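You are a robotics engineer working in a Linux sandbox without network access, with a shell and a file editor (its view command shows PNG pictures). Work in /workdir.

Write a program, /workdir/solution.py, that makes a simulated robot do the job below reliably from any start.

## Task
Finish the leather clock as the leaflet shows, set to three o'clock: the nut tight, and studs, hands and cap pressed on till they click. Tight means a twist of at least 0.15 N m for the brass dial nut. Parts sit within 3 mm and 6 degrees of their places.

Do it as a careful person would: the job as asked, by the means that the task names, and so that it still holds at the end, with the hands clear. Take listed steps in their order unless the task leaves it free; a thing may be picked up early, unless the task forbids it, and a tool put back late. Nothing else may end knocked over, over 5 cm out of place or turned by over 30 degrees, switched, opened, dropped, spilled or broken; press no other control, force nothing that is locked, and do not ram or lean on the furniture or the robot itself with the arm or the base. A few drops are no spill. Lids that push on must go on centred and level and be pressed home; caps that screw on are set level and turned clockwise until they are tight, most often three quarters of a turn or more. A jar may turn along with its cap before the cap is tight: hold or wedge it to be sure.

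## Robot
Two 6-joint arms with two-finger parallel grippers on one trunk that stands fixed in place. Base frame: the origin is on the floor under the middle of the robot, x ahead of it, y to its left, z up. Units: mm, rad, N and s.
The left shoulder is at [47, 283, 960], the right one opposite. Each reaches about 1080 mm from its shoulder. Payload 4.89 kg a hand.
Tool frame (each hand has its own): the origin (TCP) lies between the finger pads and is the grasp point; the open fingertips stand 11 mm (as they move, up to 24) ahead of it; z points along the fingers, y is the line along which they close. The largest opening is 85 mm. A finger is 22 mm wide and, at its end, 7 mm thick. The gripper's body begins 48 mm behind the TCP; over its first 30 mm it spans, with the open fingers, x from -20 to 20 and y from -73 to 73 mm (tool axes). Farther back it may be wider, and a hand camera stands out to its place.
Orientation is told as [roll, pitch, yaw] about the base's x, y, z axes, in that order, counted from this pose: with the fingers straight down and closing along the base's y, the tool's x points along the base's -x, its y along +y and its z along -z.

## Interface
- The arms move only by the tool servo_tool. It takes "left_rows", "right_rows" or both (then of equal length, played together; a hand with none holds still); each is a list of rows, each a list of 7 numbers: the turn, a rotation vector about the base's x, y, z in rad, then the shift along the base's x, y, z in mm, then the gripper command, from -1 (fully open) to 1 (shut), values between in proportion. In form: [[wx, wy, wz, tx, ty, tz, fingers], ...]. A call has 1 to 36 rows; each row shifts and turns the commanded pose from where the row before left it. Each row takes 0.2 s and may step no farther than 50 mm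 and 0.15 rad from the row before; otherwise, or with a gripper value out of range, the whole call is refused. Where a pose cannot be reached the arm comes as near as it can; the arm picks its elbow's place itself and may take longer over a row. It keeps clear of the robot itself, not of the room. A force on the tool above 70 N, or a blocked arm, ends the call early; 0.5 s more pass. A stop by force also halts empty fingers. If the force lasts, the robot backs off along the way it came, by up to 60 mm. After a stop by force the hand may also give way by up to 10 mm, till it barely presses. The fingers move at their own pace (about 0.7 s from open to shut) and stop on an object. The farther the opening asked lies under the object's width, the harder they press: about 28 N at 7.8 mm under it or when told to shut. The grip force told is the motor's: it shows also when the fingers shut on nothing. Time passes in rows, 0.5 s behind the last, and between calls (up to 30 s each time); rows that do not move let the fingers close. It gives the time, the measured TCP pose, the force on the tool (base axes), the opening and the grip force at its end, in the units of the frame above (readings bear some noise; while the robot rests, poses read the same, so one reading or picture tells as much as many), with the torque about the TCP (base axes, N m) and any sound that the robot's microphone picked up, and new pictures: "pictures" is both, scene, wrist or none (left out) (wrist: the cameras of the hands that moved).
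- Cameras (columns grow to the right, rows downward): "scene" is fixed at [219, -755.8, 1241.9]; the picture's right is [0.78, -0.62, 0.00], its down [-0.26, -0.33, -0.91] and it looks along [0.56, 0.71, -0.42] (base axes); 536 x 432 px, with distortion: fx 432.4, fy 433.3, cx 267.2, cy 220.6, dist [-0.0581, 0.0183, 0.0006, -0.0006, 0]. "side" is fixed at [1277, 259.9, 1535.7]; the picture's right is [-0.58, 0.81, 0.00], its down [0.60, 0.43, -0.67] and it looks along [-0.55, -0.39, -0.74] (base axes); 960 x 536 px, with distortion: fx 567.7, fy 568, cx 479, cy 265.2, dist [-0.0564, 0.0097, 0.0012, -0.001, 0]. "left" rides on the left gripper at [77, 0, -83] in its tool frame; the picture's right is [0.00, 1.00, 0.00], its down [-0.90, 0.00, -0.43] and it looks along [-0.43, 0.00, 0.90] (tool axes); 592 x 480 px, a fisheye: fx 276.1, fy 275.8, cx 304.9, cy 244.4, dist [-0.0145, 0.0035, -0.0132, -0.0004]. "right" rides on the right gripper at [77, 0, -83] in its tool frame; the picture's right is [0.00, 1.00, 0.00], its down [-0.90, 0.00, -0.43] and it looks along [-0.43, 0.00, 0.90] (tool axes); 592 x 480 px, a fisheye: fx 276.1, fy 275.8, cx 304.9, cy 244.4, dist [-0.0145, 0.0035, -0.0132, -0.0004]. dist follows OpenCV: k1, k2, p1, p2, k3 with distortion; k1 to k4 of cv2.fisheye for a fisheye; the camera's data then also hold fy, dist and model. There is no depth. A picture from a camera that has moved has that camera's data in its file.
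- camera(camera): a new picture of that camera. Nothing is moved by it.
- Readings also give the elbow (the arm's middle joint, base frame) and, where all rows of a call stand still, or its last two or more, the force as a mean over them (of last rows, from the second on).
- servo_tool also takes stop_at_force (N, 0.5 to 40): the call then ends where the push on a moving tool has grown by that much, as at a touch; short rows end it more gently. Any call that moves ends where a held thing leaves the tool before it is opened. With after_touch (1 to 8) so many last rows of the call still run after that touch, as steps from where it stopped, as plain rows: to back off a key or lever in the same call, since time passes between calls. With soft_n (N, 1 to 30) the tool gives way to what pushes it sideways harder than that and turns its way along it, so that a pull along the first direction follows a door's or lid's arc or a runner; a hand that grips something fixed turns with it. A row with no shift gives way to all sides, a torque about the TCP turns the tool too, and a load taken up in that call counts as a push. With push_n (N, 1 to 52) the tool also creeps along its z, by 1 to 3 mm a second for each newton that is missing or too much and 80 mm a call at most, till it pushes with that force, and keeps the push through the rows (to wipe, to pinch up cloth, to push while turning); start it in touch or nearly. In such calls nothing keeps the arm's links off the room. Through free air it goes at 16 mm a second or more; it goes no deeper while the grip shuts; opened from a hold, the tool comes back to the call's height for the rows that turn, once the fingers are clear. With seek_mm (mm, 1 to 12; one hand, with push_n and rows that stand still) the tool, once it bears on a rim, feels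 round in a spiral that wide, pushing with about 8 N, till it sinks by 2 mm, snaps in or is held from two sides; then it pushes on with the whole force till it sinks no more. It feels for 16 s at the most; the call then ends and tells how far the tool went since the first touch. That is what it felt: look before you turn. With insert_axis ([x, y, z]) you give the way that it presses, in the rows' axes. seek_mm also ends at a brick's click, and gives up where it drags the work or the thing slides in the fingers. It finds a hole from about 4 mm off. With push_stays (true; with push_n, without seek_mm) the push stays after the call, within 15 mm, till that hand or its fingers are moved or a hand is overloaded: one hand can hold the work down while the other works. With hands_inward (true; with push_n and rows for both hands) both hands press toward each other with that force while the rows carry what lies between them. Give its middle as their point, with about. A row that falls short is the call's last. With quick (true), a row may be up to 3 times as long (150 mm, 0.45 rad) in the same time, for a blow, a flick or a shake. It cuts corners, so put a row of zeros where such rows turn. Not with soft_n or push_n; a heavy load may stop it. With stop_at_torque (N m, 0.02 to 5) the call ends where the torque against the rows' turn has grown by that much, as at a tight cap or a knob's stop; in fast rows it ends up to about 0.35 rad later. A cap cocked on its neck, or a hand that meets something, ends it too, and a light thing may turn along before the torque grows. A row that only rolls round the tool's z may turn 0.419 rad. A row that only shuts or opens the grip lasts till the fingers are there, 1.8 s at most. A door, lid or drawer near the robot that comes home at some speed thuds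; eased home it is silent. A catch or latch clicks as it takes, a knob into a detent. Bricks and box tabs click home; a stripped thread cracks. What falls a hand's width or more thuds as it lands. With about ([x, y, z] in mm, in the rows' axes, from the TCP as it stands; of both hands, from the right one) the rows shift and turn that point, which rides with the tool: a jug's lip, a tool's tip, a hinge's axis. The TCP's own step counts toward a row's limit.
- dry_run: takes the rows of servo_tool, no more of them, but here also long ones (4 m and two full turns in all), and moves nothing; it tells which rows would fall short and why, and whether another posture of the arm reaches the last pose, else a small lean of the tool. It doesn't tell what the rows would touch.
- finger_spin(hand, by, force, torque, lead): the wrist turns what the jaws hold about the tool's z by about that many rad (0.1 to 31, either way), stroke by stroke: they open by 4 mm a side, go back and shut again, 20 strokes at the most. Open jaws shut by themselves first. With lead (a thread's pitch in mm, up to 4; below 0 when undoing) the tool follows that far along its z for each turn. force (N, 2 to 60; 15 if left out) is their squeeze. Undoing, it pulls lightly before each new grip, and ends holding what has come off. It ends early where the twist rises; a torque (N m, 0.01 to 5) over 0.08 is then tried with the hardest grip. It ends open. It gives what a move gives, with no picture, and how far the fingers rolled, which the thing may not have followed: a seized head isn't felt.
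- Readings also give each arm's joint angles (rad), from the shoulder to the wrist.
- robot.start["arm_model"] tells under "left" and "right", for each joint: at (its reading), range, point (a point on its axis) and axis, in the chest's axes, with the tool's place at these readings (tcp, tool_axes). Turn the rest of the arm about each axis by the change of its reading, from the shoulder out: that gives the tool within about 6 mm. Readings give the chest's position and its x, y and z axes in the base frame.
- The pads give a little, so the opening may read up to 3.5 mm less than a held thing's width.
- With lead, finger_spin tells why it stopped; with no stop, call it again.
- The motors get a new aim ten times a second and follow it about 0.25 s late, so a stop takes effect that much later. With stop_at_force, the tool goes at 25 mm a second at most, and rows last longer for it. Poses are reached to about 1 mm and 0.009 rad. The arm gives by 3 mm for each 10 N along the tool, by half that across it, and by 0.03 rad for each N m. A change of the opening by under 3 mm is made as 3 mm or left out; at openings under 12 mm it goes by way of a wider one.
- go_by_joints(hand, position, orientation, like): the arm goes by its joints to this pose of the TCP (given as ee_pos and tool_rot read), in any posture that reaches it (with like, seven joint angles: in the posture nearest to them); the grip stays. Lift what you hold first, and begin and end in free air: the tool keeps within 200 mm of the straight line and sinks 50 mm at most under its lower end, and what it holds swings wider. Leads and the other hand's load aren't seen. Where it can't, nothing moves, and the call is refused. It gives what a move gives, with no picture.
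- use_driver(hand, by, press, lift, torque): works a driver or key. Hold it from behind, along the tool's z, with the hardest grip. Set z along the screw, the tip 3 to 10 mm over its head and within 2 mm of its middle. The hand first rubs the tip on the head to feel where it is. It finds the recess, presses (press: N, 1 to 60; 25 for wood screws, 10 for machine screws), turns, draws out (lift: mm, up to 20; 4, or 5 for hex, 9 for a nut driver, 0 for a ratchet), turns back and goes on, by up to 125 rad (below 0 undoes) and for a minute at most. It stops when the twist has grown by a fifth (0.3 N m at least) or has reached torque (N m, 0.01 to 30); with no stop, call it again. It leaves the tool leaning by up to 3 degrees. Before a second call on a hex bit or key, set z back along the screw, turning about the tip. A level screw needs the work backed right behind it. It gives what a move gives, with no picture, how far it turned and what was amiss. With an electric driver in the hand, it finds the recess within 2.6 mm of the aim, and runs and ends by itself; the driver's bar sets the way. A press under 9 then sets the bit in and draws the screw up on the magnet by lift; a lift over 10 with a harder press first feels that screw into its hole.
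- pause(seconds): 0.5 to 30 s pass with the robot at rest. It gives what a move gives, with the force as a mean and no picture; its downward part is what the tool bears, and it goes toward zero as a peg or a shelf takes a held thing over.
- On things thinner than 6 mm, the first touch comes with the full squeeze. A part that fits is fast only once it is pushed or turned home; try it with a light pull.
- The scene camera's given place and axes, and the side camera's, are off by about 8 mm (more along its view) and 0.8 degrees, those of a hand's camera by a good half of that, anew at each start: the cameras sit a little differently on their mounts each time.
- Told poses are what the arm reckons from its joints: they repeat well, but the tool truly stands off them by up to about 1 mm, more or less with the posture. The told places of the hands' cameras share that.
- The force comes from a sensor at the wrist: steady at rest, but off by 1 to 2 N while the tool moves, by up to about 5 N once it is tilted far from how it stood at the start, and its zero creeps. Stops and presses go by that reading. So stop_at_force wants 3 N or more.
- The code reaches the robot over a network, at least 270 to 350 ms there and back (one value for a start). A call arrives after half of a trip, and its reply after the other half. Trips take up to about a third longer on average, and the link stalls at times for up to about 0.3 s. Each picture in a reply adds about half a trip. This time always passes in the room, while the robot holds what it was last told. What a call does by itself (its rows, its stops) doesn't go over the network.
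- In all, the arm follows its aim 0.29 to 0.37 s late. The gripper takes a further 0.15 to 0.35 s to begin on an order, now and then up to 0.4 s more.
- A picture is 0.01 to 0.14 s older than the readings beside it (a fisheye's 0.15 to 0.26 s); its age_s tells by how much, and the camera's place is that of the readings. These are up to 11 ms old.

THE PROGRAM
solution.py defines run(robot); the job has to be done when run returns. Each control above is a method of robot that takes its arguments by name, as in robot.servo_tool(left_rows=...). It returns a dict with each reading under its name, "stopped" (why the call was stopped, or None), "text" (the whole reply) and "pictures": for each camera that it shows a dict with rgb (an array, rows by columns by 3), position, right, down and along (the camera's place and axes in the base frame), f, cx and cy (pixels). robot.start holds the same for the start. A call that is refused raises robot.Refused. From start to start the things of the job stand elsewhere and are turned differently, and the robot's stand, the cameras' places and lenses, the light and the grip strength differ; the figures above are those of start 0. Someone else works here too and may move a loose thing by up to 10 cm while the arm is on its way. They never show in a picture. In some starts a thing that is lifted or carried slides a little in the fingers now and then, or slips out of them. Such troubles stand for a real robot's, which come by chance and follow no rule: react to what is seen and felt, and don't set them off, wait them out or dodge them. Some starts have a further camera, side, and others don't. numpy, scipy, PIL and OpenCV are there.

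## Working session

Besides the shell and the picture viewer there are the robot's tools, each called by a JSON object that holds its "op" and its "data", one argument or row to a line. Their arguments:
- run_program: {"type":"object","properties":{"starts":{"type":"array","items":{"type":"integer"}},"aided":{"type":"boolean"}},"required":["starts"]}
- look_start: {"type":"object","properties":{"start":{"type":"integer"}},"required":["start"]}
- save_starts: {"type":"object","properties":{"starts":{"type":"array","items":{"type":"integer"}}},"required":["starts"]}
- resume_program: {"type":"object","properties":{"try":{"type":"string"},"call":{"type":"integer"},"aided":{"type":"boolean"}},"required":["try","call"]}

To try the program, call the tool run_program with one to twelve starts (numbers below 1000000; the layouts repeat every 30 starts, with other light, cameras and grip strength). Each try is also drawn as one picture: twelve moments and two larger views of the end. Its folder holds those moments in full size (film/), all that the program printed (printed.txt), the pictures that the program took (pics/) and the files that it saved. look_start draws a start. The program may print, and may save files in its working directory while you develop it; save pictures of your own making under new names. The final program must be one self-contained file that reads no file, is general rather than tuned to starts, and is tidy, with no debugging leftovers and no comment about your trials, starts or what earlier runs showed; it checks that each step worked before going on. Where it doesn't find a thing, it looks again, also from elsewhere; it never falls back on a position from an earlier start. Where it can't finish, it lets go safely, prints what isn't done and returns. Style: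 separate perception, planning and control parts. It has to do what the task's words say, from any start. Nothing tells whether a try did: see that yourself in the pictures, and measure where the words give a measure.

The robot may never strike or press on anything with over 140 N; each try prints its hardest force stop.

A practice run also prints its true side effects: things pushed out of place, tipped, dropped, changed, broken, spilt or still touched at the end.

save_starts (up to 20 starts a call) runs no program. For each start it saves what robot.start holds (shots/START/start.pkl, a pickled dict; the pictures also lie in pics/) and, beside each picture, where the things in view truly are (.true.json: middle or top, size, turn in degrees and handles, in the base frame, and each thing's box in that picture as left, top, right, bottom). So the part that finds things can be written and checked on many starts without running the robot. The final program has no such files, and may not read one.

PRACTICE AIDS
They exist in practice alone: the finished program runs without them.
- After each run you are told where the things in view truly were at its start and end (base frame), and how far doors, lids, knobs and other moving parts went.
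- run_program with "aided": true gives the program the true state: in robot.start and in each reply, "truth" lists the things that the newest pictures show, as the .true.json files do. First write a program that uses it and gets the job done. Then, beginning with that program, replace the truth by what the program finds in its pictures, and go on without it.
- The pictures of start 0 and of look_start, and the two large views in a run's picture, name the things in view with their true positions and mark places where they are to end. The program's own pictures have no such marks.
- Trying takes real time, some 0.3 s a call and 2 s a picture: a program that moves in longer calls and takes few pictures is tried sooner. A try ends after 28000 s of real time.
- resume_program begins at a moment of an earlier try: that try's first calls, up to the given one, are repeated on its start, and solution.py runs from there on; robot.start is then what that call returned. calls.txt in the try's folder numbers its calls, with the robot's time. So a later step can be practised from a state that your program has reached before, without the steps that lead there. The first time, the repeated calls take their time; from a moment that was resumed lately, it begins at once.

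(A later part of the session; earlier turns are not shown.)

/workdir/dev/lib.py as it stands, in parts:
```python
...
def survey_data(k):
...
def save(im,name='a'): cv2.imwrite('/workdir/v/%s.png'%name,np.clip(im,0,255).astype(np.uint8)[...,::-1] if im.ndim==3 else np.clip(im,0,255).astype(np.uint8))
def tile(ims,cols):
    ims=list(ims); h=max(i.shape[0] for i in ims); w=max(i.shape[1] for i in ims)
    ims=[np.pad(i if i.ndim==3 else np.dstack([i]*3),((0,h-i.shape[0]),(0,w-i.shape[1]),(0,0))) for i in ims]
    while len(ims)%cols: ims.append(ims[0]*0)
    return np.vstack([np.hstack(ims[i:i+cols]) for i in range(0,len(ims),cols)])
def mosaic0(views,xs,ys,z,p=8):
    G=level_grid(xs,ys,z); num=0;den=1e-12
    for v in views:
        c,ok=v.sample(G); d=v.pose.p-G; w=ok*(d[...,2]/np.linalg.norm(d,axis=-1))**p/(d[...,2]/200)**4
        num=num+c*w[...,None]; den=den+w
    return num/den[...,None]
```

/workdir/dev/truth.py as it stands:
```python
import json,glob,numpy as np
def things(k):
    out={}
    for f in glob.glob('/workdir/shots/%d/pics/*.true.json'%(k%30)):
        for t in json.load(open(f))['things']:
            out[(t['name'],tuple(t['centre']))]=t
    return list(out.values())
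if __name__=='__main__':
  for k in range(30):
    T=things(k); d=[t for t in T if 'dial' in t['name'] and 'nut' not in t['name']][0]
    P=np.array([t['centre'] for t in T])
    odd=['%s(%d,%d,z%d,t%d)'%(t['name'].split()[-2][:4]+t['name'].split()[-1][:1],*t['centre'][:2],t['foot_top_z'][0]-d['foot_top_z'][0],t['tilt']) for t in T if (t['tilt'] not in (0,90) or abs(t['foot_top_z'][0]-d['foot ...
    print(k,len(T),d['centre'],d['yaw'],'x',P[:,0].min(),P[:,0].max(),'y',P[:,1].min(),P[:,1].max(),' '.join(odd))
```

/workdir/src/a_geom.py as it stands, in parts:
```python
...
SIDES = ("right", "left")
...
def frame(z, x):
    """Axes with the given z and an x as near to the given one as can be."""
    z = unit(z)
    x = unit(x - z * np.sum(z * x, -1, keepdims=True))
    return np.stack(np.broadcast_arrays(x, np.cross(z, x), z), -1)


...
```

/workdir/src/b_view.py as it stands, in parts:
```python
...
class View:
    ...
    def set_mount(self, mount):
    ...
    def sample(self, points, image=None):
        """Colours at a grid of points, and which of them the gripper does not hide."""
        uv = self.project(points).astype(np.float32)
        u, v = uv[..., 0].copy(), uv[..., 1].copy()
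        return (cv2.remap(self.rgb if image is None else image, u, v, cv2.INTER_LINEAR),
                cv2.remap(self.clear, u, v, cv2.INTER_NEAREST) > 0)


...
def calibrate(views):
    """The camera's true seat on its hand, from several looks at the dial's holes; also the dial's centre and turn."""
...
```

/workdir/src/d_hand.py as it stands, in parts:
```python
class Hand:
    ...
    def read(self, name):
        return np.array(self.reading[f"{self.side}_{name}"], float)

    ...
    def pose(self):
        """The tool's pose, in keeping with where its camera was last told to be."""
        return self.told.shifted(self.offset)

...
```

{"op": "run_program", "data": {
  "starts": [1,2,3,5,9,11,14,15,17,26,27,28],
  "aided": true
}}

```text
start 1: the program ran to its end; ended at 341 s after 213 calls; force stops 0; side effects: none; picture: runs/018_start1/film.png
truly, at the start (base frame, mm): leather clock dial middle [822.0, -131.0, 778.0], turned -92.0 degrees; leather rosette middle [667.0, 78.0, 748.0], turned 100.0 degrees; turquoise stud middle [859.0, 20.0, 753.0], turned 106.0 degrees; round silver stud middle [975.0, -221.0, 752.0], turned -102.0 degrees; round silver stud middle [694.0, -274.0, 752.0], turned 154.0 degrees; black pyramid stud middle [943.0, -352.0, 754.0], turned 92.0 degrees; round silver stud middle [813.0, 80.0, 752.0], turned 45.0 degrees; round silver stud middle [944.0, -465.0, 752.0], turned 17.0 degrees; black pyramid stud middle [938.0, 220.0, 754.0], turned 129.0 degrees; round silver stud middle [806.0, -406.0, 752.0], turned 80.0 degrees; round silver stud middle [959.0, 64.0, 752.0], turned 158.0 degrees; black pyramid stud middle [680.0, -350.0, 754.0], turned -24.0 degrees; round silver stud middle [775.0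, 196.0, 752.0], turned -64.0 degrees; round silver stud middle [791.0, -331.0, 752.0], turned 163.0 degrees; brass dial nut middle [732.0, 62.0, 748.0], turned 29.0 degrees; short hour hand middle [634.0, -131.0, 748.0], turned -147.0 degrees
truly, at the end (base frame, mm): leather clock dial middle [822.0, -131.0, 778.0], turned -92.0 degrees; leather rosette middle [667.0, 78.0, 748.0], turned 100.0 degrees; turquoise stud middle [859.0, 20.0, 753.0], turned 106.0 degrees; round silver stud middle [975.0, -221.0, 752.0], turned -102.0 degrees; round silver stud middle [694.0, -274.0, 752.0], turned 154.0 degrees; black pyramid stud middle [943.0, -352.0, 754.0], turned 92.0 degrees; round silver stud middle [813.0, 80.0, 752.0], turned 45.0 degrees; round silver stud middle [944.0, -465.0, 752.0], turned 17.0 degrees; black pyramid stud middle [938.0, 220.0, 754.0], turned 129.0 degrees; round silver stud middle [806.0, -406.0, 752.0], turned 80.0 degrees; round silver stud middle [959.0, 64.0, 752.0], turned 158.0 degrees; black pyramid stud middle [680.0, -350.0, 754.0], turned -24.0 degrees; round silver stud middle [775.0, 196.0, 752.0], turned -64.0 degrees; round silver stud middle [791.0, -331.0, 752.0], turned 163.0 degrees; brass dial nut middle [732.0, 62.0, 748.0], turned 29.0 degrees; short hour hand middle [634.0, -131.0, 748.0], turned -147.0 degrees
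[ 84. 125.  73.] 340.9

start 2: the program ran to its end; ended at 336 s after 219 calls; force stops 0; side effects: none; picture: runs/018_start2/film.png
truly, at the start (base frame, mm): leather clock dial middle [814.0, -65.0, 778.0], turned -89.0 degrees; leather rosette middle [672.0, 227.0, 748.0], turned 94.0 degrees; turquoise stud middle [798.0, 131.0, 755.0], turned -125.0 degrees; round silver stud middle [949.0, 304.0, 752.0], turned -9.0 degrees; round silver stud middle [819.0, -216.0, 752.0], turned -67.0 degrees; black pyramid stud middle [936.0, -210.0, 754.0], turned -177.0 degrees; round silver stud middle [937.0, 137.0, 752.0], turned 77.0 degrees; round silver stud middle [758.0, -329.0, 752.0], turned 36.0 degrees; black pyramid stud middle [782.0, 192.0, 754.0], turned 89.0 degrees; round silver stud middle [658.0, -110.0, 752.0], turned 67.0 degrees; round silver stud middle [838.0, 77.0, 752.0], turned 26.0 degrees; black pyramid stud middle [865.0, -196.0, 753.0], turned 167.0 degrees; round silver stud middle [727.0, 328.0, 745.0], turned -160.0 degrees; round silver stud middle [692.0, -381.0, 752.0], turned -176.0 degrees; brass dial nut middle [644.0, 114.0, 748.0], turned 49.0 degrees; short hour hand middle [697.0, -317.0, 748.0], turned 164.0 degrees
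truly, at the end (base frame, mm): leather clock dial middle [787.0, -52.0, 778.0], turned -88.0 degrees; leather rosette middle [672.0, 227.0, 748.0], turned 94.0 degrees; turquoise stud middle [798.0, 131.0, 755.0], turned -125.0 degrees; round silver stud middle [949.0, 304.0, 752.0], turned -9.0 degrees; round silver stud middle [819.0, -216.0, 752.0], turned -67.0 degrees; black pyramid stud middle [936.0, -209.0, 754.0], turned -177.0 degrees; round silver stud middle [937.0, 137.0, 752.0], turned 77.0 degrees; round silver stud middle [758.0, -329.0, 752.0], turned 36.0 degrees; black pyramid stud middle [782.0, 192.0, 754.0], turned 89.0 degrees; round silver stud middle [658.0, -110.0, 752.0], turned 67.0 degrees; round silver stud middle [838.0, 77.0, 752.0], turned 26.0 degrees; black pyramid stud middle [865.0, -196.0, 753.0], turned 167.0 degrees; round silver stud middle [727.0, 328.0, 745.0], turned -160.0 degrees; round silver stud middle [692.0, -381.0, 752.0], turned -176.0 degrees; brass dial nut middle [644.0, 114.0, 748.0], turned 49.0 degrees; short hour hand middle [697.0, -317.0, 748.0], turned 164.0 degrees
[ 80. 120.  73.] 335.6

start 3: the program ran to its end; ended at 326 s after 211 calls; force stops 0; side effects: none; picture: runs/018_start3/film.png
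truly, at the start (base frame, mm): leather clock dial middle [803.0, -56.0, 778.0], turned -88.0 degrees; leather rosette middle [732.0, 114.0, 748.0], turned -116.0 degrees; turquoise stud middle [918.0, 155.0, 755.0], turned -99.0 degrees; round silver stud middle [890.0, 97.0, 752.0], turned 60.0 degrees; round silver stud middle [779.0, -195.0, 752.0], turned 1.0 degrees; black pyramid stud middle [947.0, -380.0, 754.0], turned -93.0 degrees; round silver stud middle [685.0, 227.0, 752.0], turned 3.0 degrees; round silver stud middle [622.0, -243.0, 742.0], turned 164.0 degrees; black pyramid stud middle [933.0, 120.0, 754.0], turned -91.0 degrees; round silver stud middle [833.0, -386.0, 752.0], turned -75.0 degrees; round silver stud middle [635.0, -88.0, 752.0], turned -80.0 degrees; black pyramid stud middle [776.0, -384.0, 754.0], turned -133.0 degrees; round silver stud middle [645.0, 96.0, 752.0], turned -22.0 degrees; round silver stud middle [787.0, -270.0, 752.0], turned -62.0 degrees; brass dial nut middle [628.0, 186.0, 748.0], turned -123.0 degrees; short hour hand middle [633.0, -145.0, 752.0], turned 63.0 degrees
truly, at the end (base frame, mm): leather clock dial middle [803.0, -56.0, 778.0], turned -88.0 degrees; leather rosette middle [732.0, 114.0, 748.0], turned -116.0 degrees; turquoise stud middle [918.0, 155.0, 755.0], turned -99.0 degrees; round silver stud middle [890.0, 97.0, 752.0], turned 60.0 degrees; round silver stud middle [779.0, -195.0, 752.0], turned 1.0 degrees; black pyramid stud middle [947.0, -380.0, 754.0], turned -93.0 degrees; round silver stud middle [685.0, 227.0, 752.0], turned 3.0 degrees; round silver stud middle [622.0, -243.0, 742.0], turned 164.0 degrees; black pyramid stud middle [933.0, 120.0, 754.0], turned -91.0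 degrees; round silver stud middle [833.0, -386.0, 752.0], turned -75.0 degrees; round silver stud middle [635.0, -88.0, 752.0], turned -80.0 degrees; black pyramid stud middle [776.0, -384.0, 754.0], turned -133.0 degrees; round silver stud middle [645.0, 96.0, 752.0], turned -22.0 degrees; round silver stud middle [787.0, -270.0, 752.0], turned -62.0 degrees; brass dial nut middle [628.0, 186.0, 748.0], turned -123.0 degrees; short hour hand middle [633.0, -145.0, 752.0], turned 63.0 degrees
ROOM 0.03450988939058827 [-0.00420196  1.33172999  0.06950989  1.07033467  1.28052027  2.53832411]
[ 82. 124.  73.] 325.7

start 5: the program ran to its end; ended at 362 s after 222 calls; force stops 0; side effects: none; picture: runs/018_start5/film.png
truly, at the start (base frame, mm): leather clock dial middle [792.0, -28.0, 778.0], turned -90.0 degrees; leather rosette middle [614.0, 49.0, 748.0], turned 9.0 degrees; turquoise stud middle [779.0, 270.0, 755.0], turned 58.0 degrees; round silver stud middle [666.0, 228.0, 752.0], turned 159.0 degrees; round silver stud middle [656.0, -187.0, 752.0], turned 170.0 degrees; black pyramid stud middle [637.0, -71.0, 754.0], turned 157.0 degrees; round silver stud middle [976.0, 235.0, 743.0], turned -74.0 degrees; round silver stud middle [938.0, -206.0, 752.0], turned -136.0 degrees; black pyramid stud middle [989.0, 176.0, 743.0], turned 174.0 degrees; round silver stud middle [779.0, -325.0, 752.0], turned 144.0 degrees; round silver stud middle [914.0, 189.0, 752.0], turned 104.0 degrees; black pyramid stud middle [909.0, -382.0, 754.0], turned -15.0 degrees; round silver stud middle [910.0, 230.0, 752.0], turned -119.0 degrees; round silver stud middle [646.0, -361.0, 752.0], turned 126.0 degrees; brass dial nut middle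 [619.0, 214.0, 748.0], turned 67.0 degrees; short hour hand middle [846.0, -384.0, 748.0], turned -35.0 degrees
truly, at the end (base frame, mm): leather clock dial middle [792.0, -28.0, 778.0], turned -90.0 degrees; leather rosette middle [614.0, 49.0, 748.0], turned 9.0 degrees; turquoise stud middle [779.0, 270.0, 755.0], turned 58.0 degrees; round silver stud middle [666.0, 228.0, 752.0], turned 159.0 degrees; round silver stud middle [656.0, -187.0, 752.0], turned 170.0 degrees; black pyramid stud middle [637.0, -71.0, 754.0], turned 157.0 degrees; round silver stud middle [976.0, 235.0, 743.0], turned -74.0 degrees; round silver stud middle [938.0, -206.0, 752.0], turned -136.0 degrees; black pyramid stud middle [989.0, 176.0, 743.0], turned 174.0 degrees; round silver stud middle [779.0, -325.0, 752.0], turned 144.0 degrees; round silver stud middle [914.0, 189.0, 752.0], turned 104.0 degrees; black pyramid stud middle [909.0, -382.0, 754.0], turned -15.0 degrees; round silver stud middle [910.0, 230.0, 752.0], turned -119.0 degrees; round silver stud middle [646.0, -361.0, 752.0], turned 126.0 degrees; brass dial nut middle [619.0, 214.0, 748.0], turned 67.0 degrees; short hour hand middle [846.0, -384.0, 748.0], turned -35.0 degrees
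ROOM -0.04177479033927342 [-0.04931712  1.36607616  0.          1.0395569   1.27555712  2.74112796]
[ 80. 127.  73.] 361.8

start 9: the program ran to its end; ended at 347 s after 227 calls; force stops 0; side effects: none; picture: runs/018_start9/film.png
truly, at the start (base frame, mm): leather clock dial middle [801.0, 7.0, 778.0], turned -90.0 degrees; leather rosette middle [659.0, 235.0, 748.0], turned -63.0 degrees; turquoise stud middle [868.0, 404.0, 746.0], turned 96.0 degrees; round silver stud middle [850.0, -133.0, 754.0], turned 75.0 degrees; round silver stud middle [834.0, -348.0, 752.0], turned -160.0 degrees; black pyramid stud middle [937.0, -337.0, 754.0], turned -82.0 degrees; round silver stud middle [700.0, 356.0, 752.0], turned 26.0 degrees; round silver stud middle [903.0, -332.0, 752.0], turned 120.0 degrees; black pyramid stud middle [926.0, 272.0, 754.0], turned -19.0 degrees; round silver stud middle [788.0, -304.0, 752.0], turned 43.0 degrees; round silver stud middle [753.0, 151.0, 752.0], turned 99.0 degrees; black pyramid stud middle [645.0, -119.0, 754.0], turned 11.0 degrees; round silver stud middle [837.0, 390.0, 743.0], turned -7.0 degrees; round silver stud middle [764.0, -180.0, 752.0], turned -11.0 degrees; brass dial nut middle [949.0, 191.0, 748.0], turned 153.0 degrees; short hour hand middle [618.0, -283.0, 748.0], turned 173.0 degrees
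truly, at the end (base frame, mm): leather clock dial middle [801.0, 7.0, 778.0], turned -90.0 degrees; leather rosette middle [659.0, 235.0, 748.0], turned -63.0 degrees; turquoise stud middle [868.0, 404.0, 746.0], turned 96.0 degrees; round silver stud middle [850.0, -133.0, 754.0], turned 75.0 degrees; round silver stud middle [834.0, -348.0, 752.0], turned -160.0 degrees; black pyramid stud middle [937.0, -337.0, 754.0], turned -82.0 degrees; round silver stud middle [700.0, 356.0, 752.0], turned 26.0 degrees; round silver stud middle [903.0, -332.0, 752.0], turned 120.0 degrees; black pyramid stud middle [926.0, 272.0, 754.0], turned -19.0 degrees; round silver stud middle [788.0, -304.0, 752.0], turned 43.0 degrees; round silver stud middle [753.0, 151.0, 752.0], turned 99.0 degrees; black pyramid stud middle [645.0, -119.0, 754.0], turned 11.0 degrees; round silver stud middle [837.0, 390.0, 743.0], turned -7.0 degrees; round silver stud middle [764.0, -180.0, 752.0], turned -11.0 degrees; brass dial nut middle [949.0, 191.0, 748.0], turned 153.0 degrees; short hour hand middle [618.0, -283.0, 748.0], turned 173.0 degrees
[ 79. 123.  73.] 347.0

start 11: the program ran to its end; ended at 353 s after 227 calls; force stops 0; side effects: none; picture: runs/018_start11/film.png
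truly, at the start (base frame, mm): leather clock dial middle [821.0, -39.0, 778.0], turned -92.0 degrees; leather rosette middle [731.0, 156.0, 748.0], turned -141.0 degrees; turquoise stud middle [812.0, 290.0, 755.0], turned 133.0 degrees; round silver stud middle [920.0, 108.0, 752.0], turned -150.0 degrees; round silver stud middle [944.0, -194.0, 752.0], turned -113.0 degrees; black pyramid stud middle [828.0, -430.0, 744.0], turned 153.0 degrees; round silver stud middle [955.0, 112.0, 752.0], turned 82.0 degrees; round silver stud middle [934.0, -288.0, 752.0], turned -38.0 degrees; black pyramid stud middle [739.0, 294.0, 754.0], turned 11.0 degrees; round silver stud middle [778.0, -325.0, 752.0], turned -173.0 degrees; round silver stud middle [985.0, 383.0, 743.0], turned 49.0 degrees; black pyramid stud middle [774.0, -437.0, 744.0], turned -85.0 degrees; round silver stud middle [680.0, 244.0, 752.0], turned -149.0 degrees; round silver stud middle [777.0, -175.0, 752.0], turned -80.0 degrees; brass dial nut middle [819.0, 237.0, 748.0], turned 168.0 degrees; short hour hand middle [947.0, -384.0, 748.0], turned 30.0 degrees
truly, at the end (base frame, mm): leather clock dial middle [821.0, -39.0, 778.0], turned -92.0 degrees; leather rosette middle [731.0, 156.0, 748.0], turned -141.0 degrees; turquoise stud middle [812.0, 290.0, 755.0], turned 133.0 degrees; round silver stud middle [920.0, 108.0, 752.0], turned -150.0 degrees; round silver stud middle [944.0, -194.0, 752.0], turned -113.0 degrees; black pyramid stud middle [828.0, -430.0, 744.0], turned 153.0 degrees; round silver stud middle [955.0, 112.0, 752.0], turned 82.0 degrees; round silver stud middle [934.0, -288.0, 752.0], turned -38.0 degrees; black pyramid stud middle [739.0, 294.0, 754.0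], turned 11.0 degrees; round silver stud middle [778.0, -325.0, 752.0], turned -173.0 degrees; round silver stud middle [985.0, 383.0, 743.0], turned 49.0 degrees; black pyramid stud middle [774.0, -437.0, 744.0], turned -85.0 degrees; round silver stud middle [680.0, 244.0, 752.0], turned -149.0 degrees; round silver stud middle [777.0, -175.0, 752.0], turned -80.0 degrees; brass dial nut middle [819.0, 237.0, 748.0], turned 168.0 degrees; short hour hand middle [947.0, -384.0, 748.0], turned 30.0 degrees
ROOM -0.044599001242461606 [-0.02743103  1.36148116  0.          1.14075656  1.41522197  2.54205051]
[ 82. 126.  73.] 352.6

start 14: the program ran to its end; ended at 338 s after 213 calls; force stops 0; side effects: none; picture: runs/018_start14/film.png
truly, at the start (base frame, mm): leather clock dial middle [806.0, -132.0, 778.0], turned -93.0 degrees; leather rosette middle [623.0, -65.0, 746.0], turned 58.0 degrees; turquoise stud middle [788.0, 220.0, 755.0], turned -100.0 degrees; round silver stud middle [903.0, 215.0, 752.0], turned -112.0 degrees; round silver stud middle [717.0, -481.0, 752.0], turned -102.0 degrees; black pyramid stud middle [651.0, -470.0, 754.0], turned 70.0 degrees; round silver stud middle [967.0, 130.0, 752.0], turned -127.0 degrees; round silver stud middle [786.0, -513.0, 743.0], turned 143.0 degrees; black pyramid stud middle [667.0, 79.0, 754.0], turned -144.0 degrees; round silver stud middle [783.0, -431.0, 752.0], turned 171.0 degrees; round silver stud middle [803.0, -272.0, 752.0], turned -151.0 degrees; black pyramid stud middle [925.0, -283.0, 754.0], turned 59.0 degrees; round silver stud middle [730.0, 120.0, 752.0], turned 163.0 degrees; round silver stud middle [849.0, -514.0, 745.0], turned 179.0 degrees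; brass dial nut middle [683.0, 211.0, 748.0], turned 52.0 degrees; short hour hand middle [871.0, -526.0, 744.0], turned -93.0 degrees
truly, at the end (base frame, mm): leather clock dial middle [806.0, -132.0, 778.0], turned -93.0 degrees; leather rosette middle [623.0, -65.0, 746.0], turned 58.0 degrees; turquoise stud middle [788.0, 220.0, 755.0], turned -100.0 degrees; round silver stud middle [903.0, 215.0, 752.0], turned -112.0 degrees; round silver stud middle [717.0, -481.0, 752.0], turned -102.0 degrees; black pyramid stud middle [651.0, -470.0, 754.0], turned 70.0 degrees; round silver stud middle [967.0, 130.0, 752.0], turned -127.0 degrees; round silver stud middle [786.0, -513.0, 743.0], turned 143.0 degrees; black pyramid stud middle [667.0, 79.0, 754.0], turned -144.0 degrees; round silver stud middle [783.0, -431.0, 752.0], turned 171.0 degrees; round silver stud middle [803.0, -272.0, 752.0], turned -151.0 degrees; black pyramid stud middle [925.0, -283.0, 754.0], turned 59.0 degrees; round silver stud middle [730.0, 120.0, 752.0], turned 163.0 degrees; round silver stud middle [849.0, -514.0, 745.0], turned 179.0 degrees; brass dial nut middle [683.0, 211.0, 748.0], turned 52.0 degrees; short hour hand middle [871.0, -526.0, 744.0], turned -93.0 degrees
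[ 85. 126.  73.] 338.2

start 15: the program ran to its end; ended at 353 s after 224 calls; force stops 0; side effects: none; picture: runs/018_start15/film.png
truly, at the start (base frame, mm): leather clock dial middle [816.0, -34.0, 778.0], turned -91.0 degrees; leather rosette middle [784.0, 207.0, 748.0], turned -51.0 degrees; turquoise stud middle [609.0, 143.0, 746.0], turned -93.0 degrees; round silver stud middle [965.0, 61.0, 752.0], turned -131.0 degrees; round silver stud middle [650.0, -14.0, 752.0], turned 58.0 degrees; black pyramid stud middle [951.0, -325.0, 754.0], turned 80.0 degrees; round silver stud middle [682.0, 250.0, 752.0], turned 6.0 degrees; round silver stud middle [814.0, -370.0, 752.0], turned -143.0 degrees; black pyramid stud middle [751.0, 289.0, 754.0], turned -17.0 degrees; round silver stud middle [640.0, -121.0, 752.0], turned -17.0 degrees; round silver stud middle [625.0, 131.0, 743.0], turned -103.0 degrees; black pyramid stud middle [659.0, -166.0, 754.0], turned -19.0 degrees; round silver stud middle [800.0, 301.0, 752.0], turned 24.0 degrees; round silver stud middle [798.0, -226.0, 752.0], turned -26.0 degrees; brass dial nut middle [913.0, 302.0, 748.0], turned -48.0 degrees; short hour hand middle [867.0, -379.0, 748.0], turned -118.0 degrees
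truly, at the end (base frame, mm): leather clock dial middle [816.0, -34.0, 778.0], turned -91.0 degrees; leather rosette middle [784.0, 207.0, 748.0], turned -51.0 degrees; turquoise stud middle [609.0, 143.0, 746.0], turned -93.0 degrees; round silver stud middle [965.0, 61.0, 752.0], turned -131.0 degrees; round silver stud middle [650.0, -14.0, 752.0], turned 58.0 degrees; black pyramid stud middle [951.0, -325.0, 754.0], turned 80.0 degrees; round silver stud middle [682.0, 250.0, 752.0], turned 6.0 degrees; round silver stud middle [814.0, -370.0, 752.0], turned -143.0 degrees; black pyramid stud middle [751.0, 289.0, 754.0], turned -17.0 degrees; round silver stud middle [640.0, -121.0, 752.0], turned -17.0 degrees; round silver stud middle [625.0, 131.0, 743.0], turned -103.0 degrees; black pyramid stud middle [659.0, -166.0, 754.0], turned -19.0 degrees; round silver stud middle [800.0, 301.0, 752.0], turned 24.0 degrees; round silver stud middle [798.0, -226.0, 752.0], turned -26.0 degrees; brass dial nut middle [913.0, 302.0, 748.0], turned -48.0 degrees; short hour hand middle [867.0, -379.0, 748.0], turned -118.0 degrees
ROOM -0.05187845126396237 [-0.2093307   1.36569045  0.          1.0314808   1.28436797  2.35012501]
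[ 78. 127.  73.] 352.7

start 17: the program ran to its end; ended at 347 s after 219 calls; force stops 0; side effects: none; picture: runs/018_start17/film.png
truly, at the start (base frame, mm): leather clock dial middle [853.0, -55.0, 778.0], turned -176.0 degrees; leather rosette middle [739.0, 154.0, 748.0], turned -90.0 degrees; turquoise stud middle [671.0, 60.0, 755.0], turned 65.0 degrees; round silver stud middle [799.0, 207.0, 752.0], turned 19.0 degrees; round silver stud middle [960.0, -264.0, 752.0], turned 23.0 degrees; black pyramid stud middle [621.0, -84.0, 743.0], turned -154.0 degrees; round silver stud middle [920.0, 280.0, 752.0], turned 20.0 degrees; round silver stud middle [907.0, -385.0, 752.0], turned 132.0 degrees; black pyramid stud middle [688.0, 177.0, 754.0], turned -67.0 degrees; round silver stud middle [771.0, -259.0, 752.0], turned 16.0 degrees; round silver stud middle [680.0, 9.0, 752.0], turned 131.0 degrees; black pyramid stud middle [895.0, -322.0, 758.0], turned 82.0 degrees; round silver stud middle [681.0, 287.0, 752.0], turned 69.0 degrees; round silver stud middle [741.0, -294.0, 752.0], turned -13.0 degrees; brass dial nut middle [798.0, 258.0, 748.0], turned -116.0 degrees; short hour hand middle [730.0, -363.0, 748.0], turned -126.0 degrees
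truly, at the end (base frame, mm): leather clock dial middle [853.0, -55.0, 778.0], turned -176.0 degrees; leather rosette middle [739.0, 154.0, 748.0], turned -90.0 degrees; turquoise stud middle [671.0, 60.0, 755.0], turned 65.0 degrees; round silver stud middle [801.0, 204.0, 752.0], turned -65.0 degrees; round silver stud middle [962.0, -267.0, 752.0], turned -60.0 degrees; black pyramid stud middle [621.0, -84.0, 743.0], turned -154.0 degrees; round silver stud middle [920.0, 280.0, 752.0], turned -61.0 degrees; round silver stud middle [858.0, -365.0, 752.0], turned 95.0 degrees; black pyramid stud middle [688.0, 177.0, 754.0], turned -67.0 degrees; round silver stud middle [772.0, -262.0, 752.0], turned -71.0 degrees; round silver stud middle [682.0, 11.0, 752.0], turned 47.0 degrees; black pyramid stud middle [895.0, -322.0, 758.0], turned 82.0 degrees; round silver stud middle [685.0, 286.0, 752.0], turned -12.0 degrees; round silver stud middle [742.0, -290.0, 752.0], turned 75.0 degrees; brass dial nut middle [798.0, 258.0, 748.0], turned -116.0 degrees; short hour hand middle [730.0, -363.0, 748.0], turned -126.0 degrees
[ 83. 125.  73.] 347.1

start 26: the program ran to its end; ended at 331 s after 219 calls; force stops 0; side effects: none; picture: runs/018_start26/film.png
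truly, at the start (base frame, mm): leather clock dial middle [798.0, 21.0, 778.0], turned -91.0 degrees; leather rosette middle [701.0, 366.0, 748.0], turned 101.0 degrees; turquoise stud middle [765.0, 322.0, 755.0], turned -174.0 degrees; round silver stud middle [784.0, 243.0, 752.0], turned -1.0 degrees; round silver stud middle [717.0, -140.0, 752.0], turned -21.0 degrees; black pyramid stud middle [789.0, -151.0, 752.0], turned 108.0 degrees; round silver stud middle [790.0, 166.0, 752.0], turned 43.0 degrees; round silver stud middle [978.0, -63.0, 743.0], turned 21.0 degrees; black pyramid stud middle [643.0, 42.0, 754.0], turned 158.0 degrees; round silver stud middle [871.0, -302.0, 752.0], turned -119.0 degrees; round silver stud middle [698.0, 178.0, 752.0], turned -39.0 degrees; black pyramid stud middle [592.0, -83.0, 744.0], turned -154.0 degrees; round silver stud middle [712.0, 216.0, 752.0], turned 62.0 degrees; round silver stud middle [948.0, 30.0, 752.0], turned -44.0 degrees; brass dial nut middle [645.0, 184.0, 748.0], turned 149.0 degrees; short hour hand middle [929.0, -275.0, 749.0], turned -28.0 degrees
truly, at the end (base frame, mm): leather clock dial middle [798.0, 21.0, 778.0], turned -91.0 degrees; leather rosette middle [701.0, 366.0, 748.0], turned 101.0 degrees; turquoise stud middle [765.0, 322.0, 755.0], turned -174.0 degrees; round silver stud middle [784.0, 243.0, 752.0], turned -1.0 degrees; round silver stud middle [717.0, -140.0, 752.0], turned -21.0 degrees; black pyramid stud middle [789.0, -151.0, 752.0], turned 108.0 degrees; round silver stud middle [790.0, 166.0, 752.0], turned 43.0 degrees; round silver stud middle [978.0, -63.0, 743.0], turned 21.0 degrees; black pyramid stud middle [643.0, 42.0, 754.0], turned 158.0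 degrees; round silver stud middle [871.0, -302.0, 752.0], turned -119.0 degrees; round silver stud middle [698.0, 178.0, 752.0], turned -39.0 degrees; black pyramid stud middle [592.0, -83.0, 744.0], turned -154.0 degrees; round silver stud middle [712.0, 216.0, 752.0], turned 62.0 degrees; round silver stud middle [948.0, 30.0, 752.0], turned -44.0 degrees; brass dial nut middle [645.0, 184.0, 748.0], turned 149.0 degrees; short hour hand middle [929.0, -275.0, 749.0], turned -28.0 degrees
ROOM -0.041359692179713775 [ 0.35568794  1.39777972  0.          1.53423026  1.52294756 -2.8418337 ]
[ 76. 124.  73.] 330.8

start 27: the program ran to its end; ended at 336 s after 221 calls; force stops 0; side effects: none; picture: runs/018_start27/film.png
truly, at the start (base frame, mm): leather clock dial middle [801.0, -43.0, 778.0], turned -90.0 degrees; leather rosette middle [628.0, 14.0, 748.0], turned -88.0 degrees; turquoise stud middle [990.0, 76.0, 746.0], turned -152.0 degrees; round silver stud middle [753.0, 202.0, 752.0], turned -27.0 degrees; round silver stud middle [924.0, -187.0, 752.0], turned -77.0 degrees; black pyramid stud middle [707.0, -270.0, 754.0], turned 34.0 degrees; round silver stud middle [789.0, 141.0, 754.0], turned 135.0 degrees; round silver stud middle [776.0, -320.0, 752.0], turned 50.0 degrees; black pyramid stud middle [941.0, 118.0, 754.0], turned 149.0 degrees; round silver stud middle [719.0, -371.0, 752.0], turned -53.0 degrees; round silver stud middle [712.0, 226.0, 752.0], turned 76.0 degrees; black pyramid stud middle [627.0, -255.0, 754.0], turned -97.0 degrees; round silver stud middle [682.0, 318.0, 752.0], turned -54.0 degrees; round silver stud middle [683.0, -382.0, 752.0], turned 85.0 degrees; brass dial nut middle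 [621.0, 167.0, 746.0], turned 61.0 degrees; short hour hand middle [928.0, -379.0, 748.0], turned -24.0 degrees
truly, at the end (base frame, mm): leather clock dial middle [812.0, -71.0, 778.0], turned -91.0 degrees; leather rosette middle [628.0, 14.0, 748.0], turned -88.0 degrees; turquoise stud middle [990.0, 76.0, 746.0], turned -152.0 degrees; round silver stud middle [753.0, 202.0, 752.0], turned -27.0 degrees; round silver stud middle [924.0, -187.0, 752.0], turned -77.0 degrees; black pyramid stud middle [707.0, -270.0, 754.0], turned 35.0 degrees; round silver stud middle [789.0, 141.0, 754.0], turned 135.0 degrees; round silver stud middle [776.0, -320.0, 752.0], turned 50.0 degrees; black pyramid stud middle [941.0, 118.0, 754.0], turned 149.0 degrees; round silver stud middle [719.0, -371.0, 752.0], turned -53.0 degrees; round silver stud middle [712.0, 226.0, 752.0], turned 76.0 degrees; black pyramid stud middle [627.0, -255.0, 754.0], turned -97.0 degrees; round silver stud middle [682.0, 318.0, 752.0], turned -54.0 degrees; round silver stud middle [683.0, -382.0, 752.0], turned 85.0 degrees; brass dial nut middle [621.0, 167.0, 746.0], turned 61.0 degrees; short hour hand middle [928.0, -379.0, 748.0], turned -24.0 degrees
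ROOM 0.03896545111777264 [ 0.1149027   1.35577996  0.07396545  1.38221055  1.20851748 -2.50086617]
[ 80. 121.  73.] 335.6

start 28: the program ran to its end; ended at 370 s after 227 calls; force stops 0; side effects: none; picture: runs/018_start28/film.png
truly, at the start (base frame, mm): leather clock dial middle [830.0, -58.0, 778.0], turned 9.0 degrees; leather rosette middle [649.0, 36.0, 748.0], turned -18.0 degrees; turquoise stud middle [843.0, 366.0, 746.0], turned -11.0 degrees; round silver stud middle [795.0, 293.0, 752.0], turned -95.0 degrees; round silver stud middle [634.0, -122.0, 752.0], turned 66.0 degrees; black pyramid stud middle [600.0, -277.0, 744.0], turned 10.0 degrees; round silver stud middle [750.0, 355.0, 743.0], turned -25.0 degrees; round silver stud middle [787.0, -356.0, 752.0], turned -70.0 degrees; black pyramid stud middle [924.0, 165.0, 754.0], turned 105.0 degrees; round silver stud middle [773.0, -279.0, 752.0], turned -24.0 degrees; round silver stud middle [979.0, 147.0, 743.0], turned 5.0 degrees; black pyramid stud middle [690.0, -246.0, 754.0], turned -114.0 degrees; round silver stud middle [640.0, 150.0, 752.0], turned 179.0 degrees; round silver stud middle [793.0, -252.0, 754.0], turned -163.0 degrees; brass dial nut middle [624.0, 232.0, 748.0], turned 17.0 degrees; short hour hand middle [687.0, -300.0, 748.0], turned -139.0 degrees
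truly, at the end (base frame, mm): leather clock dial middle [830.0, -58.0, 778.0], turned 9.0 degrees; leather rosette middle [649.0, 36.0, 748.0], turned -18.0 degrees; turquoise stud middle [843.0, 366.0, 746.0], turned -14.0 degrees; round silver stud middle [795.0, 293.0, 752.0], turned -95.0 degrees; round silver stud middle [634.0, -122.0, 752.0], turned 66.0 degrees; black pyramid stud middle [600.0, -277.0, 744.0], turned 10.0 degrees; round silver stud middle [750.0, 355.0, 743.0], turned -25.0 degrees; round silver stud middle [787.0, -356.0, 752.0], turned -70.0 degrees; black pyramid stud middle [924.0, 165.0, 754.0], turned 105.0 degrees; round silver stud middle [773.0, -279.0, 752.0], turned -24.0 degrees; round silver stud middle [979.0, 147.0, 743.0], turned 5.0 degrees; black pyramid stud middle [690.0, -246.0, 754.0], turned -114.0 degrees; round silver stud middle [640.0, 150.0, 752.0], turned 179.0 degrees; round silver stud middle [793.0, -252.0, 754.0], turned -163.0 degrees; brass dial nut middle [624.0, 232.0, 748.0], turned 17.0 degrees; short hour hand middle [687.0, -300.0, 748.0], turned -139.0 degrees
ROOM 0.01630521686095998 [0.23895133 1.41992469 0.05130522 1.67322485 2.07212828 2.25425599]
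[110. 126.  73.] 369.8
```

```bash
df -h /workdir | tail -1; du -sh /workdir/runs
```

```text
/dev/vda        252G  3.2G   79G   4% /
1.6G	/workdir/runs
```

```bash
cd /workdir; cat >> dev/lib.py <<'EOF'
KS=[1,2,3,5,7,9,11,13,14,15,17,22,26,27,28]
EOF
cat > /tmp/x.py <<'EOF'
exec(open('/workdir/dev/lib.py').read())
ims=[]
for k in (1,2,3,5,9,11,14,15,17,26,27,22):
    D,cal=survey_data(k)
    print(k,[None if cal[s] is None else cal[s][1] for s in SIDES])
    im=mosaic0([d['view'] for d in D if d['tag']=='survey'],np.arange(1070,570,-1.2),np.arange(480,-580,-1.2),748,30).astype(np.uint8).copy()
    cv2.putText(im,str(k),(5,20),0,.7,(255,255,255),2); ims.append(im)
save(tile(ims[:6],2)); save(tile(ims[6:],2),'b')
EOF
python /tmp/x.py
```

```text
1 [array([ 810.64, -129.81,  773.68]), array([ 810.98, -130.7 ,  773.52])]
2 [None, array([775.37, -51.81, 773.42])]
3 [array([791.21, -58.05, 772.73]), array([791.86, -56.15, 773.47])]
5 [array([779.79, -28.7 , 772.74]), array([781.43, -29.07, 773.93])]
9 [array([789.76,   6.61, 772.52]), array([790.42,   6.8 , 774.33])]
11 [array([810.68, -37.24, 773.17]), array([809.79, -37.6 , 773.21])]
14 [array([ 794.88, -130.49,  772.97]), array([ 794.94, -131.28,  773.42])]
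15 [array([803.44, -32.61, 772.25]), array([804.36, -33.65, 774.74])]
17 [array([854.02, -43.76, 772.9 ]), array([852.4 , -43.55, 772.77])]
26 [array([786.16,  21.78, 773.03]), array([786.86,  21.05, 772.68])]
27 [None, array([801.66, -70.88, 773.62])]
22 [array([ 805.83, -147.9 ,  773.7 ]), array([ 807.72, -147.62,  773.85])]
```

View /workdir/v/a.png

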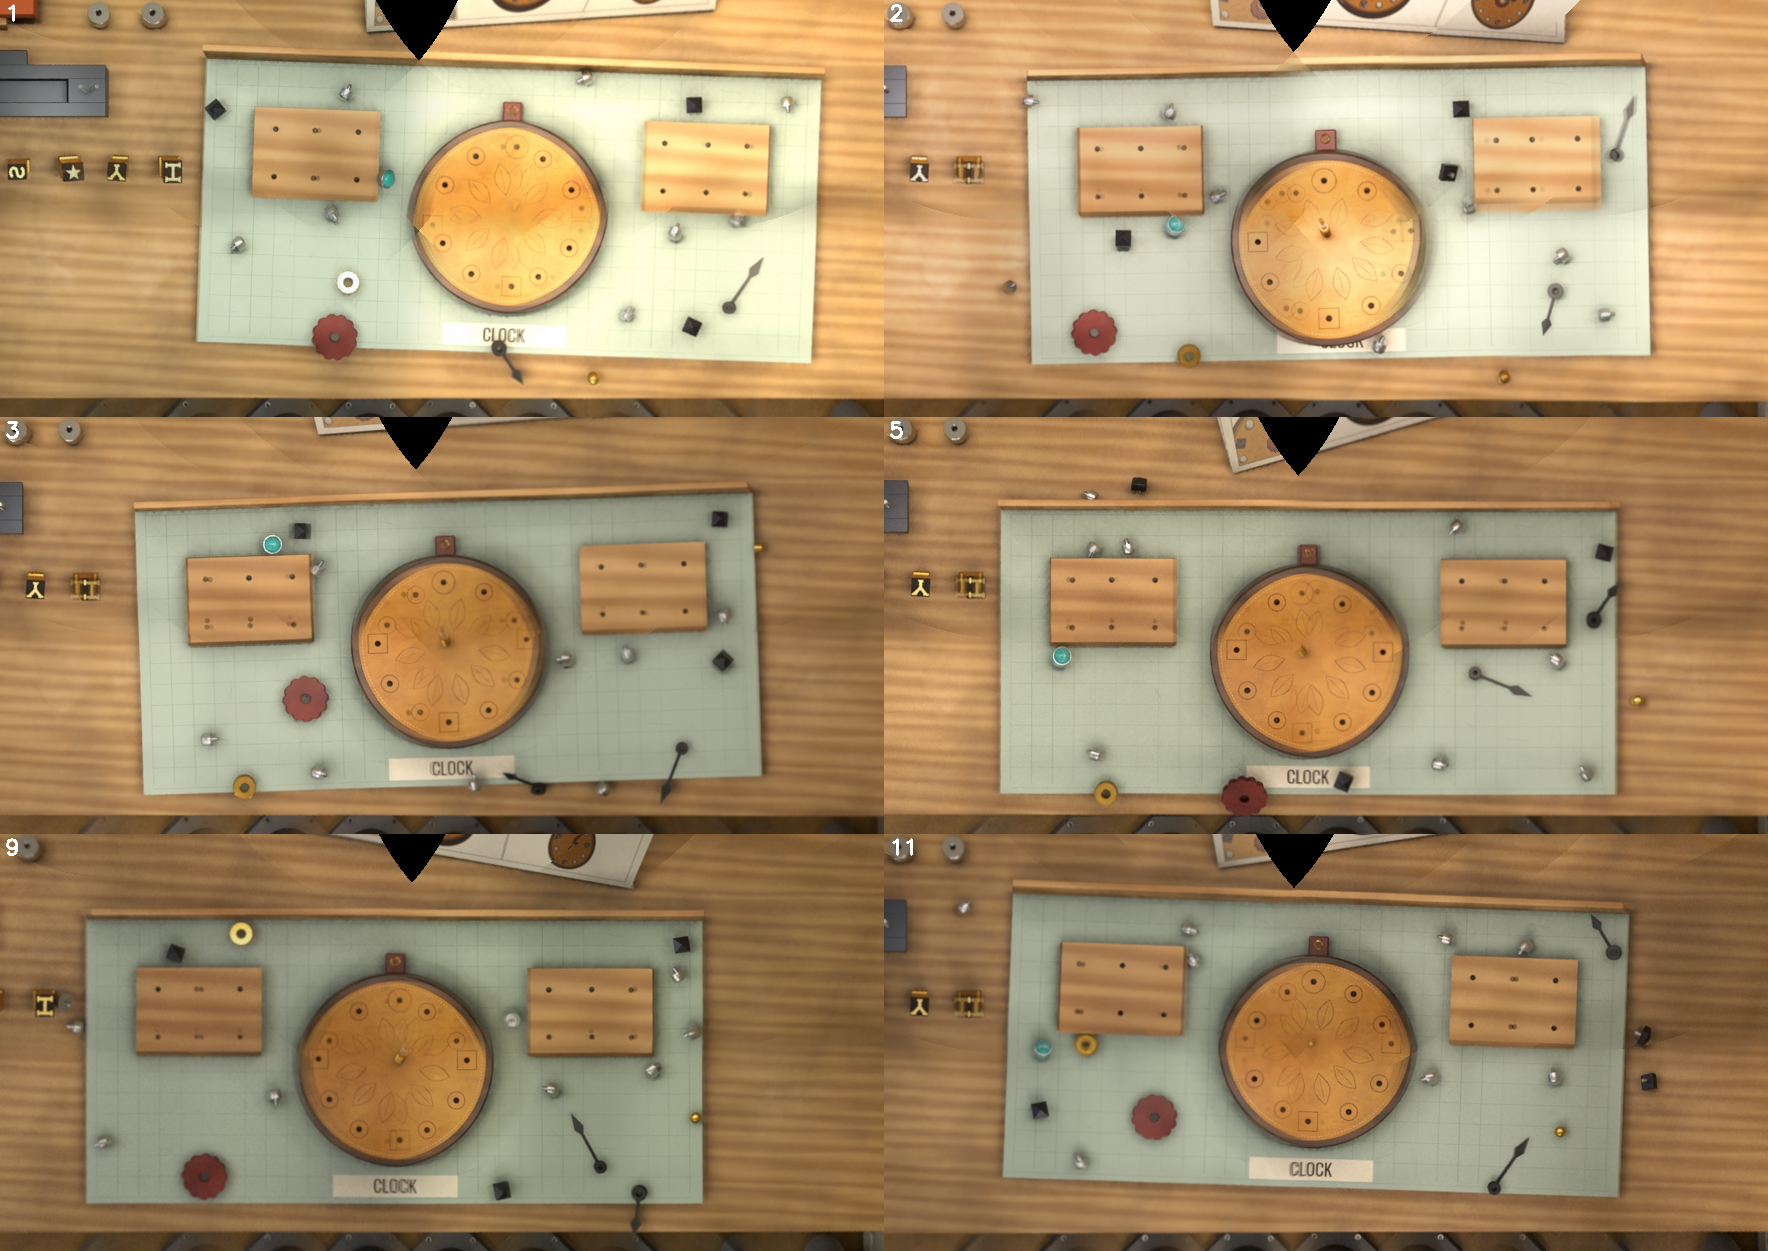

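View /workdir/v/b.png

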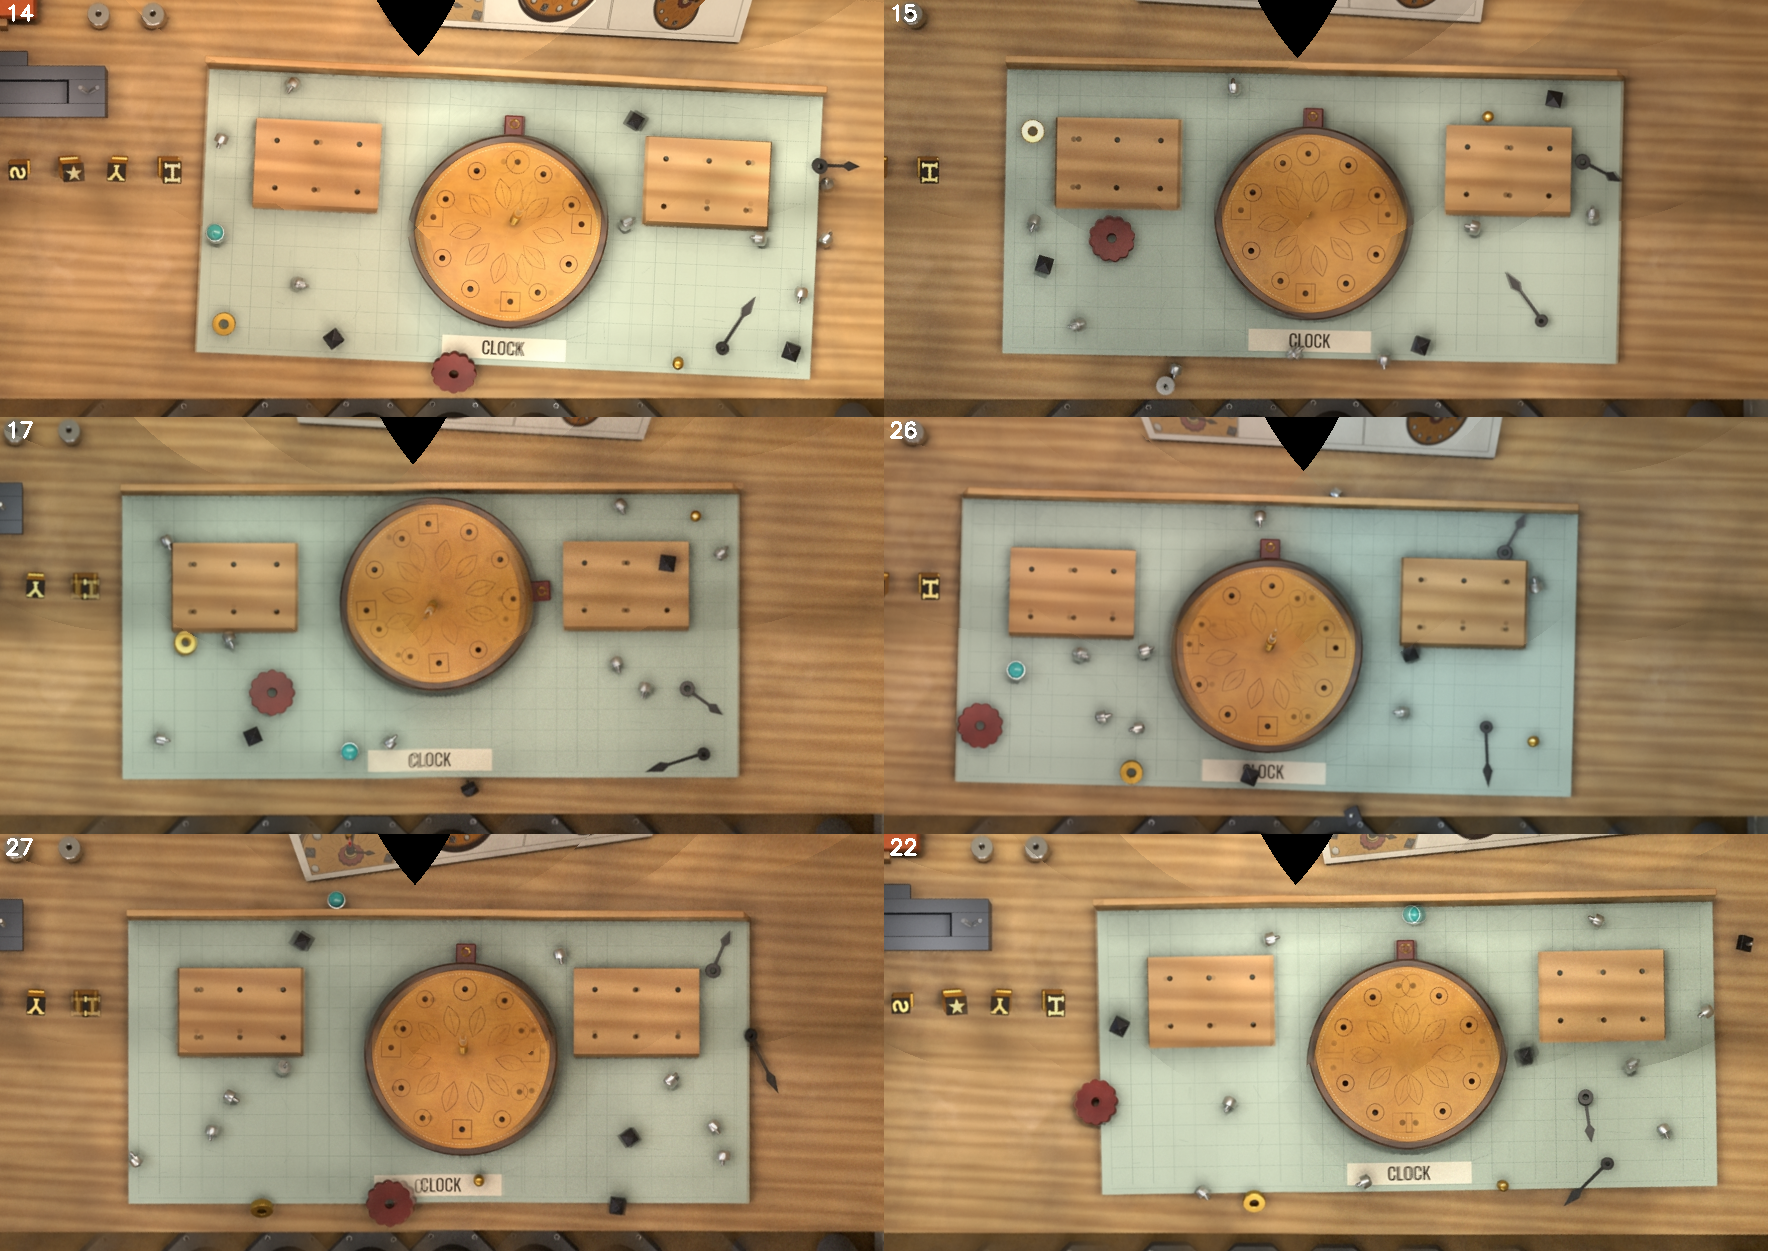

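```bash
cd /workdir; cat >> dev/lib.py <<'EOF'
_CAL={}
def get(k):
    D,cal=survey_data(k)
    for s in SIDES:
        if cal[s] is None:
            vs=[d['view'] for d in D if d['side']==s and d['tag'] in('cal','survey')]
            for n in range(1,5):
                cal[s]=calibrate(vs[n:7])
                if cal[s]: break
            for d in D:
                if d['side']==s and cal[s]: d['view'].set_mount(cal[s][0])
    return D,cal
def closeups(D):
    out={}
    for d in D:
        if d['tag']=='close': out.setdefault(tuple(d['thing']['centre']),[]).append(d)
    res=[]
    for c,ds in out.items():
        t0=ds[0]['thing']; t=min([t for t in ds[1]['truth'] if t['name']==t0['name']] or [t0],key=lambda t:np.linalg.norm(np.array(t['centre'])-c))
        res.append((t,[d['view'] for d in ds]))
    return res
def crop(v,c,half=22,s=3):
    c=np.array(c,float); R=frame(c-v.pose.p,np.array([0,-1.,0])); a=np.arange(-half,half,1/s)
    return v.sample(c+a[None,:,None]*R[:,0]+a[:,None,None]*R[:,1])[0]
EOF
cat > /tmp/x.py <<'EOF'
exec(open('/workdir/dev/lib.py').read())
ims=[]
for k in (1,2,3,5,9,14,15,17,26,27,28):
    D,cal=get(k)
    for t,vs in closeups(D):
        if t['tilt'] not in (0,90) and 'stud' in t['name'] or t['centre'][0]>970 or (k==1 and 'stud' in t['name'] and t['centre'][1]<-390):
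            im=np.hstack([crop(v,t['centre']) for v in vs]).astype(np.uint8).copy()
            cv2.putText(im,'%d %s t%d'%(k,t['name'][:9],t['tilt']),(2,12),0,.45,(255,255,0)); ims.append(im)
print(len(ims)); save(tile(ims,4))
EOF
python /tmp/x.py
```

```text
23
```

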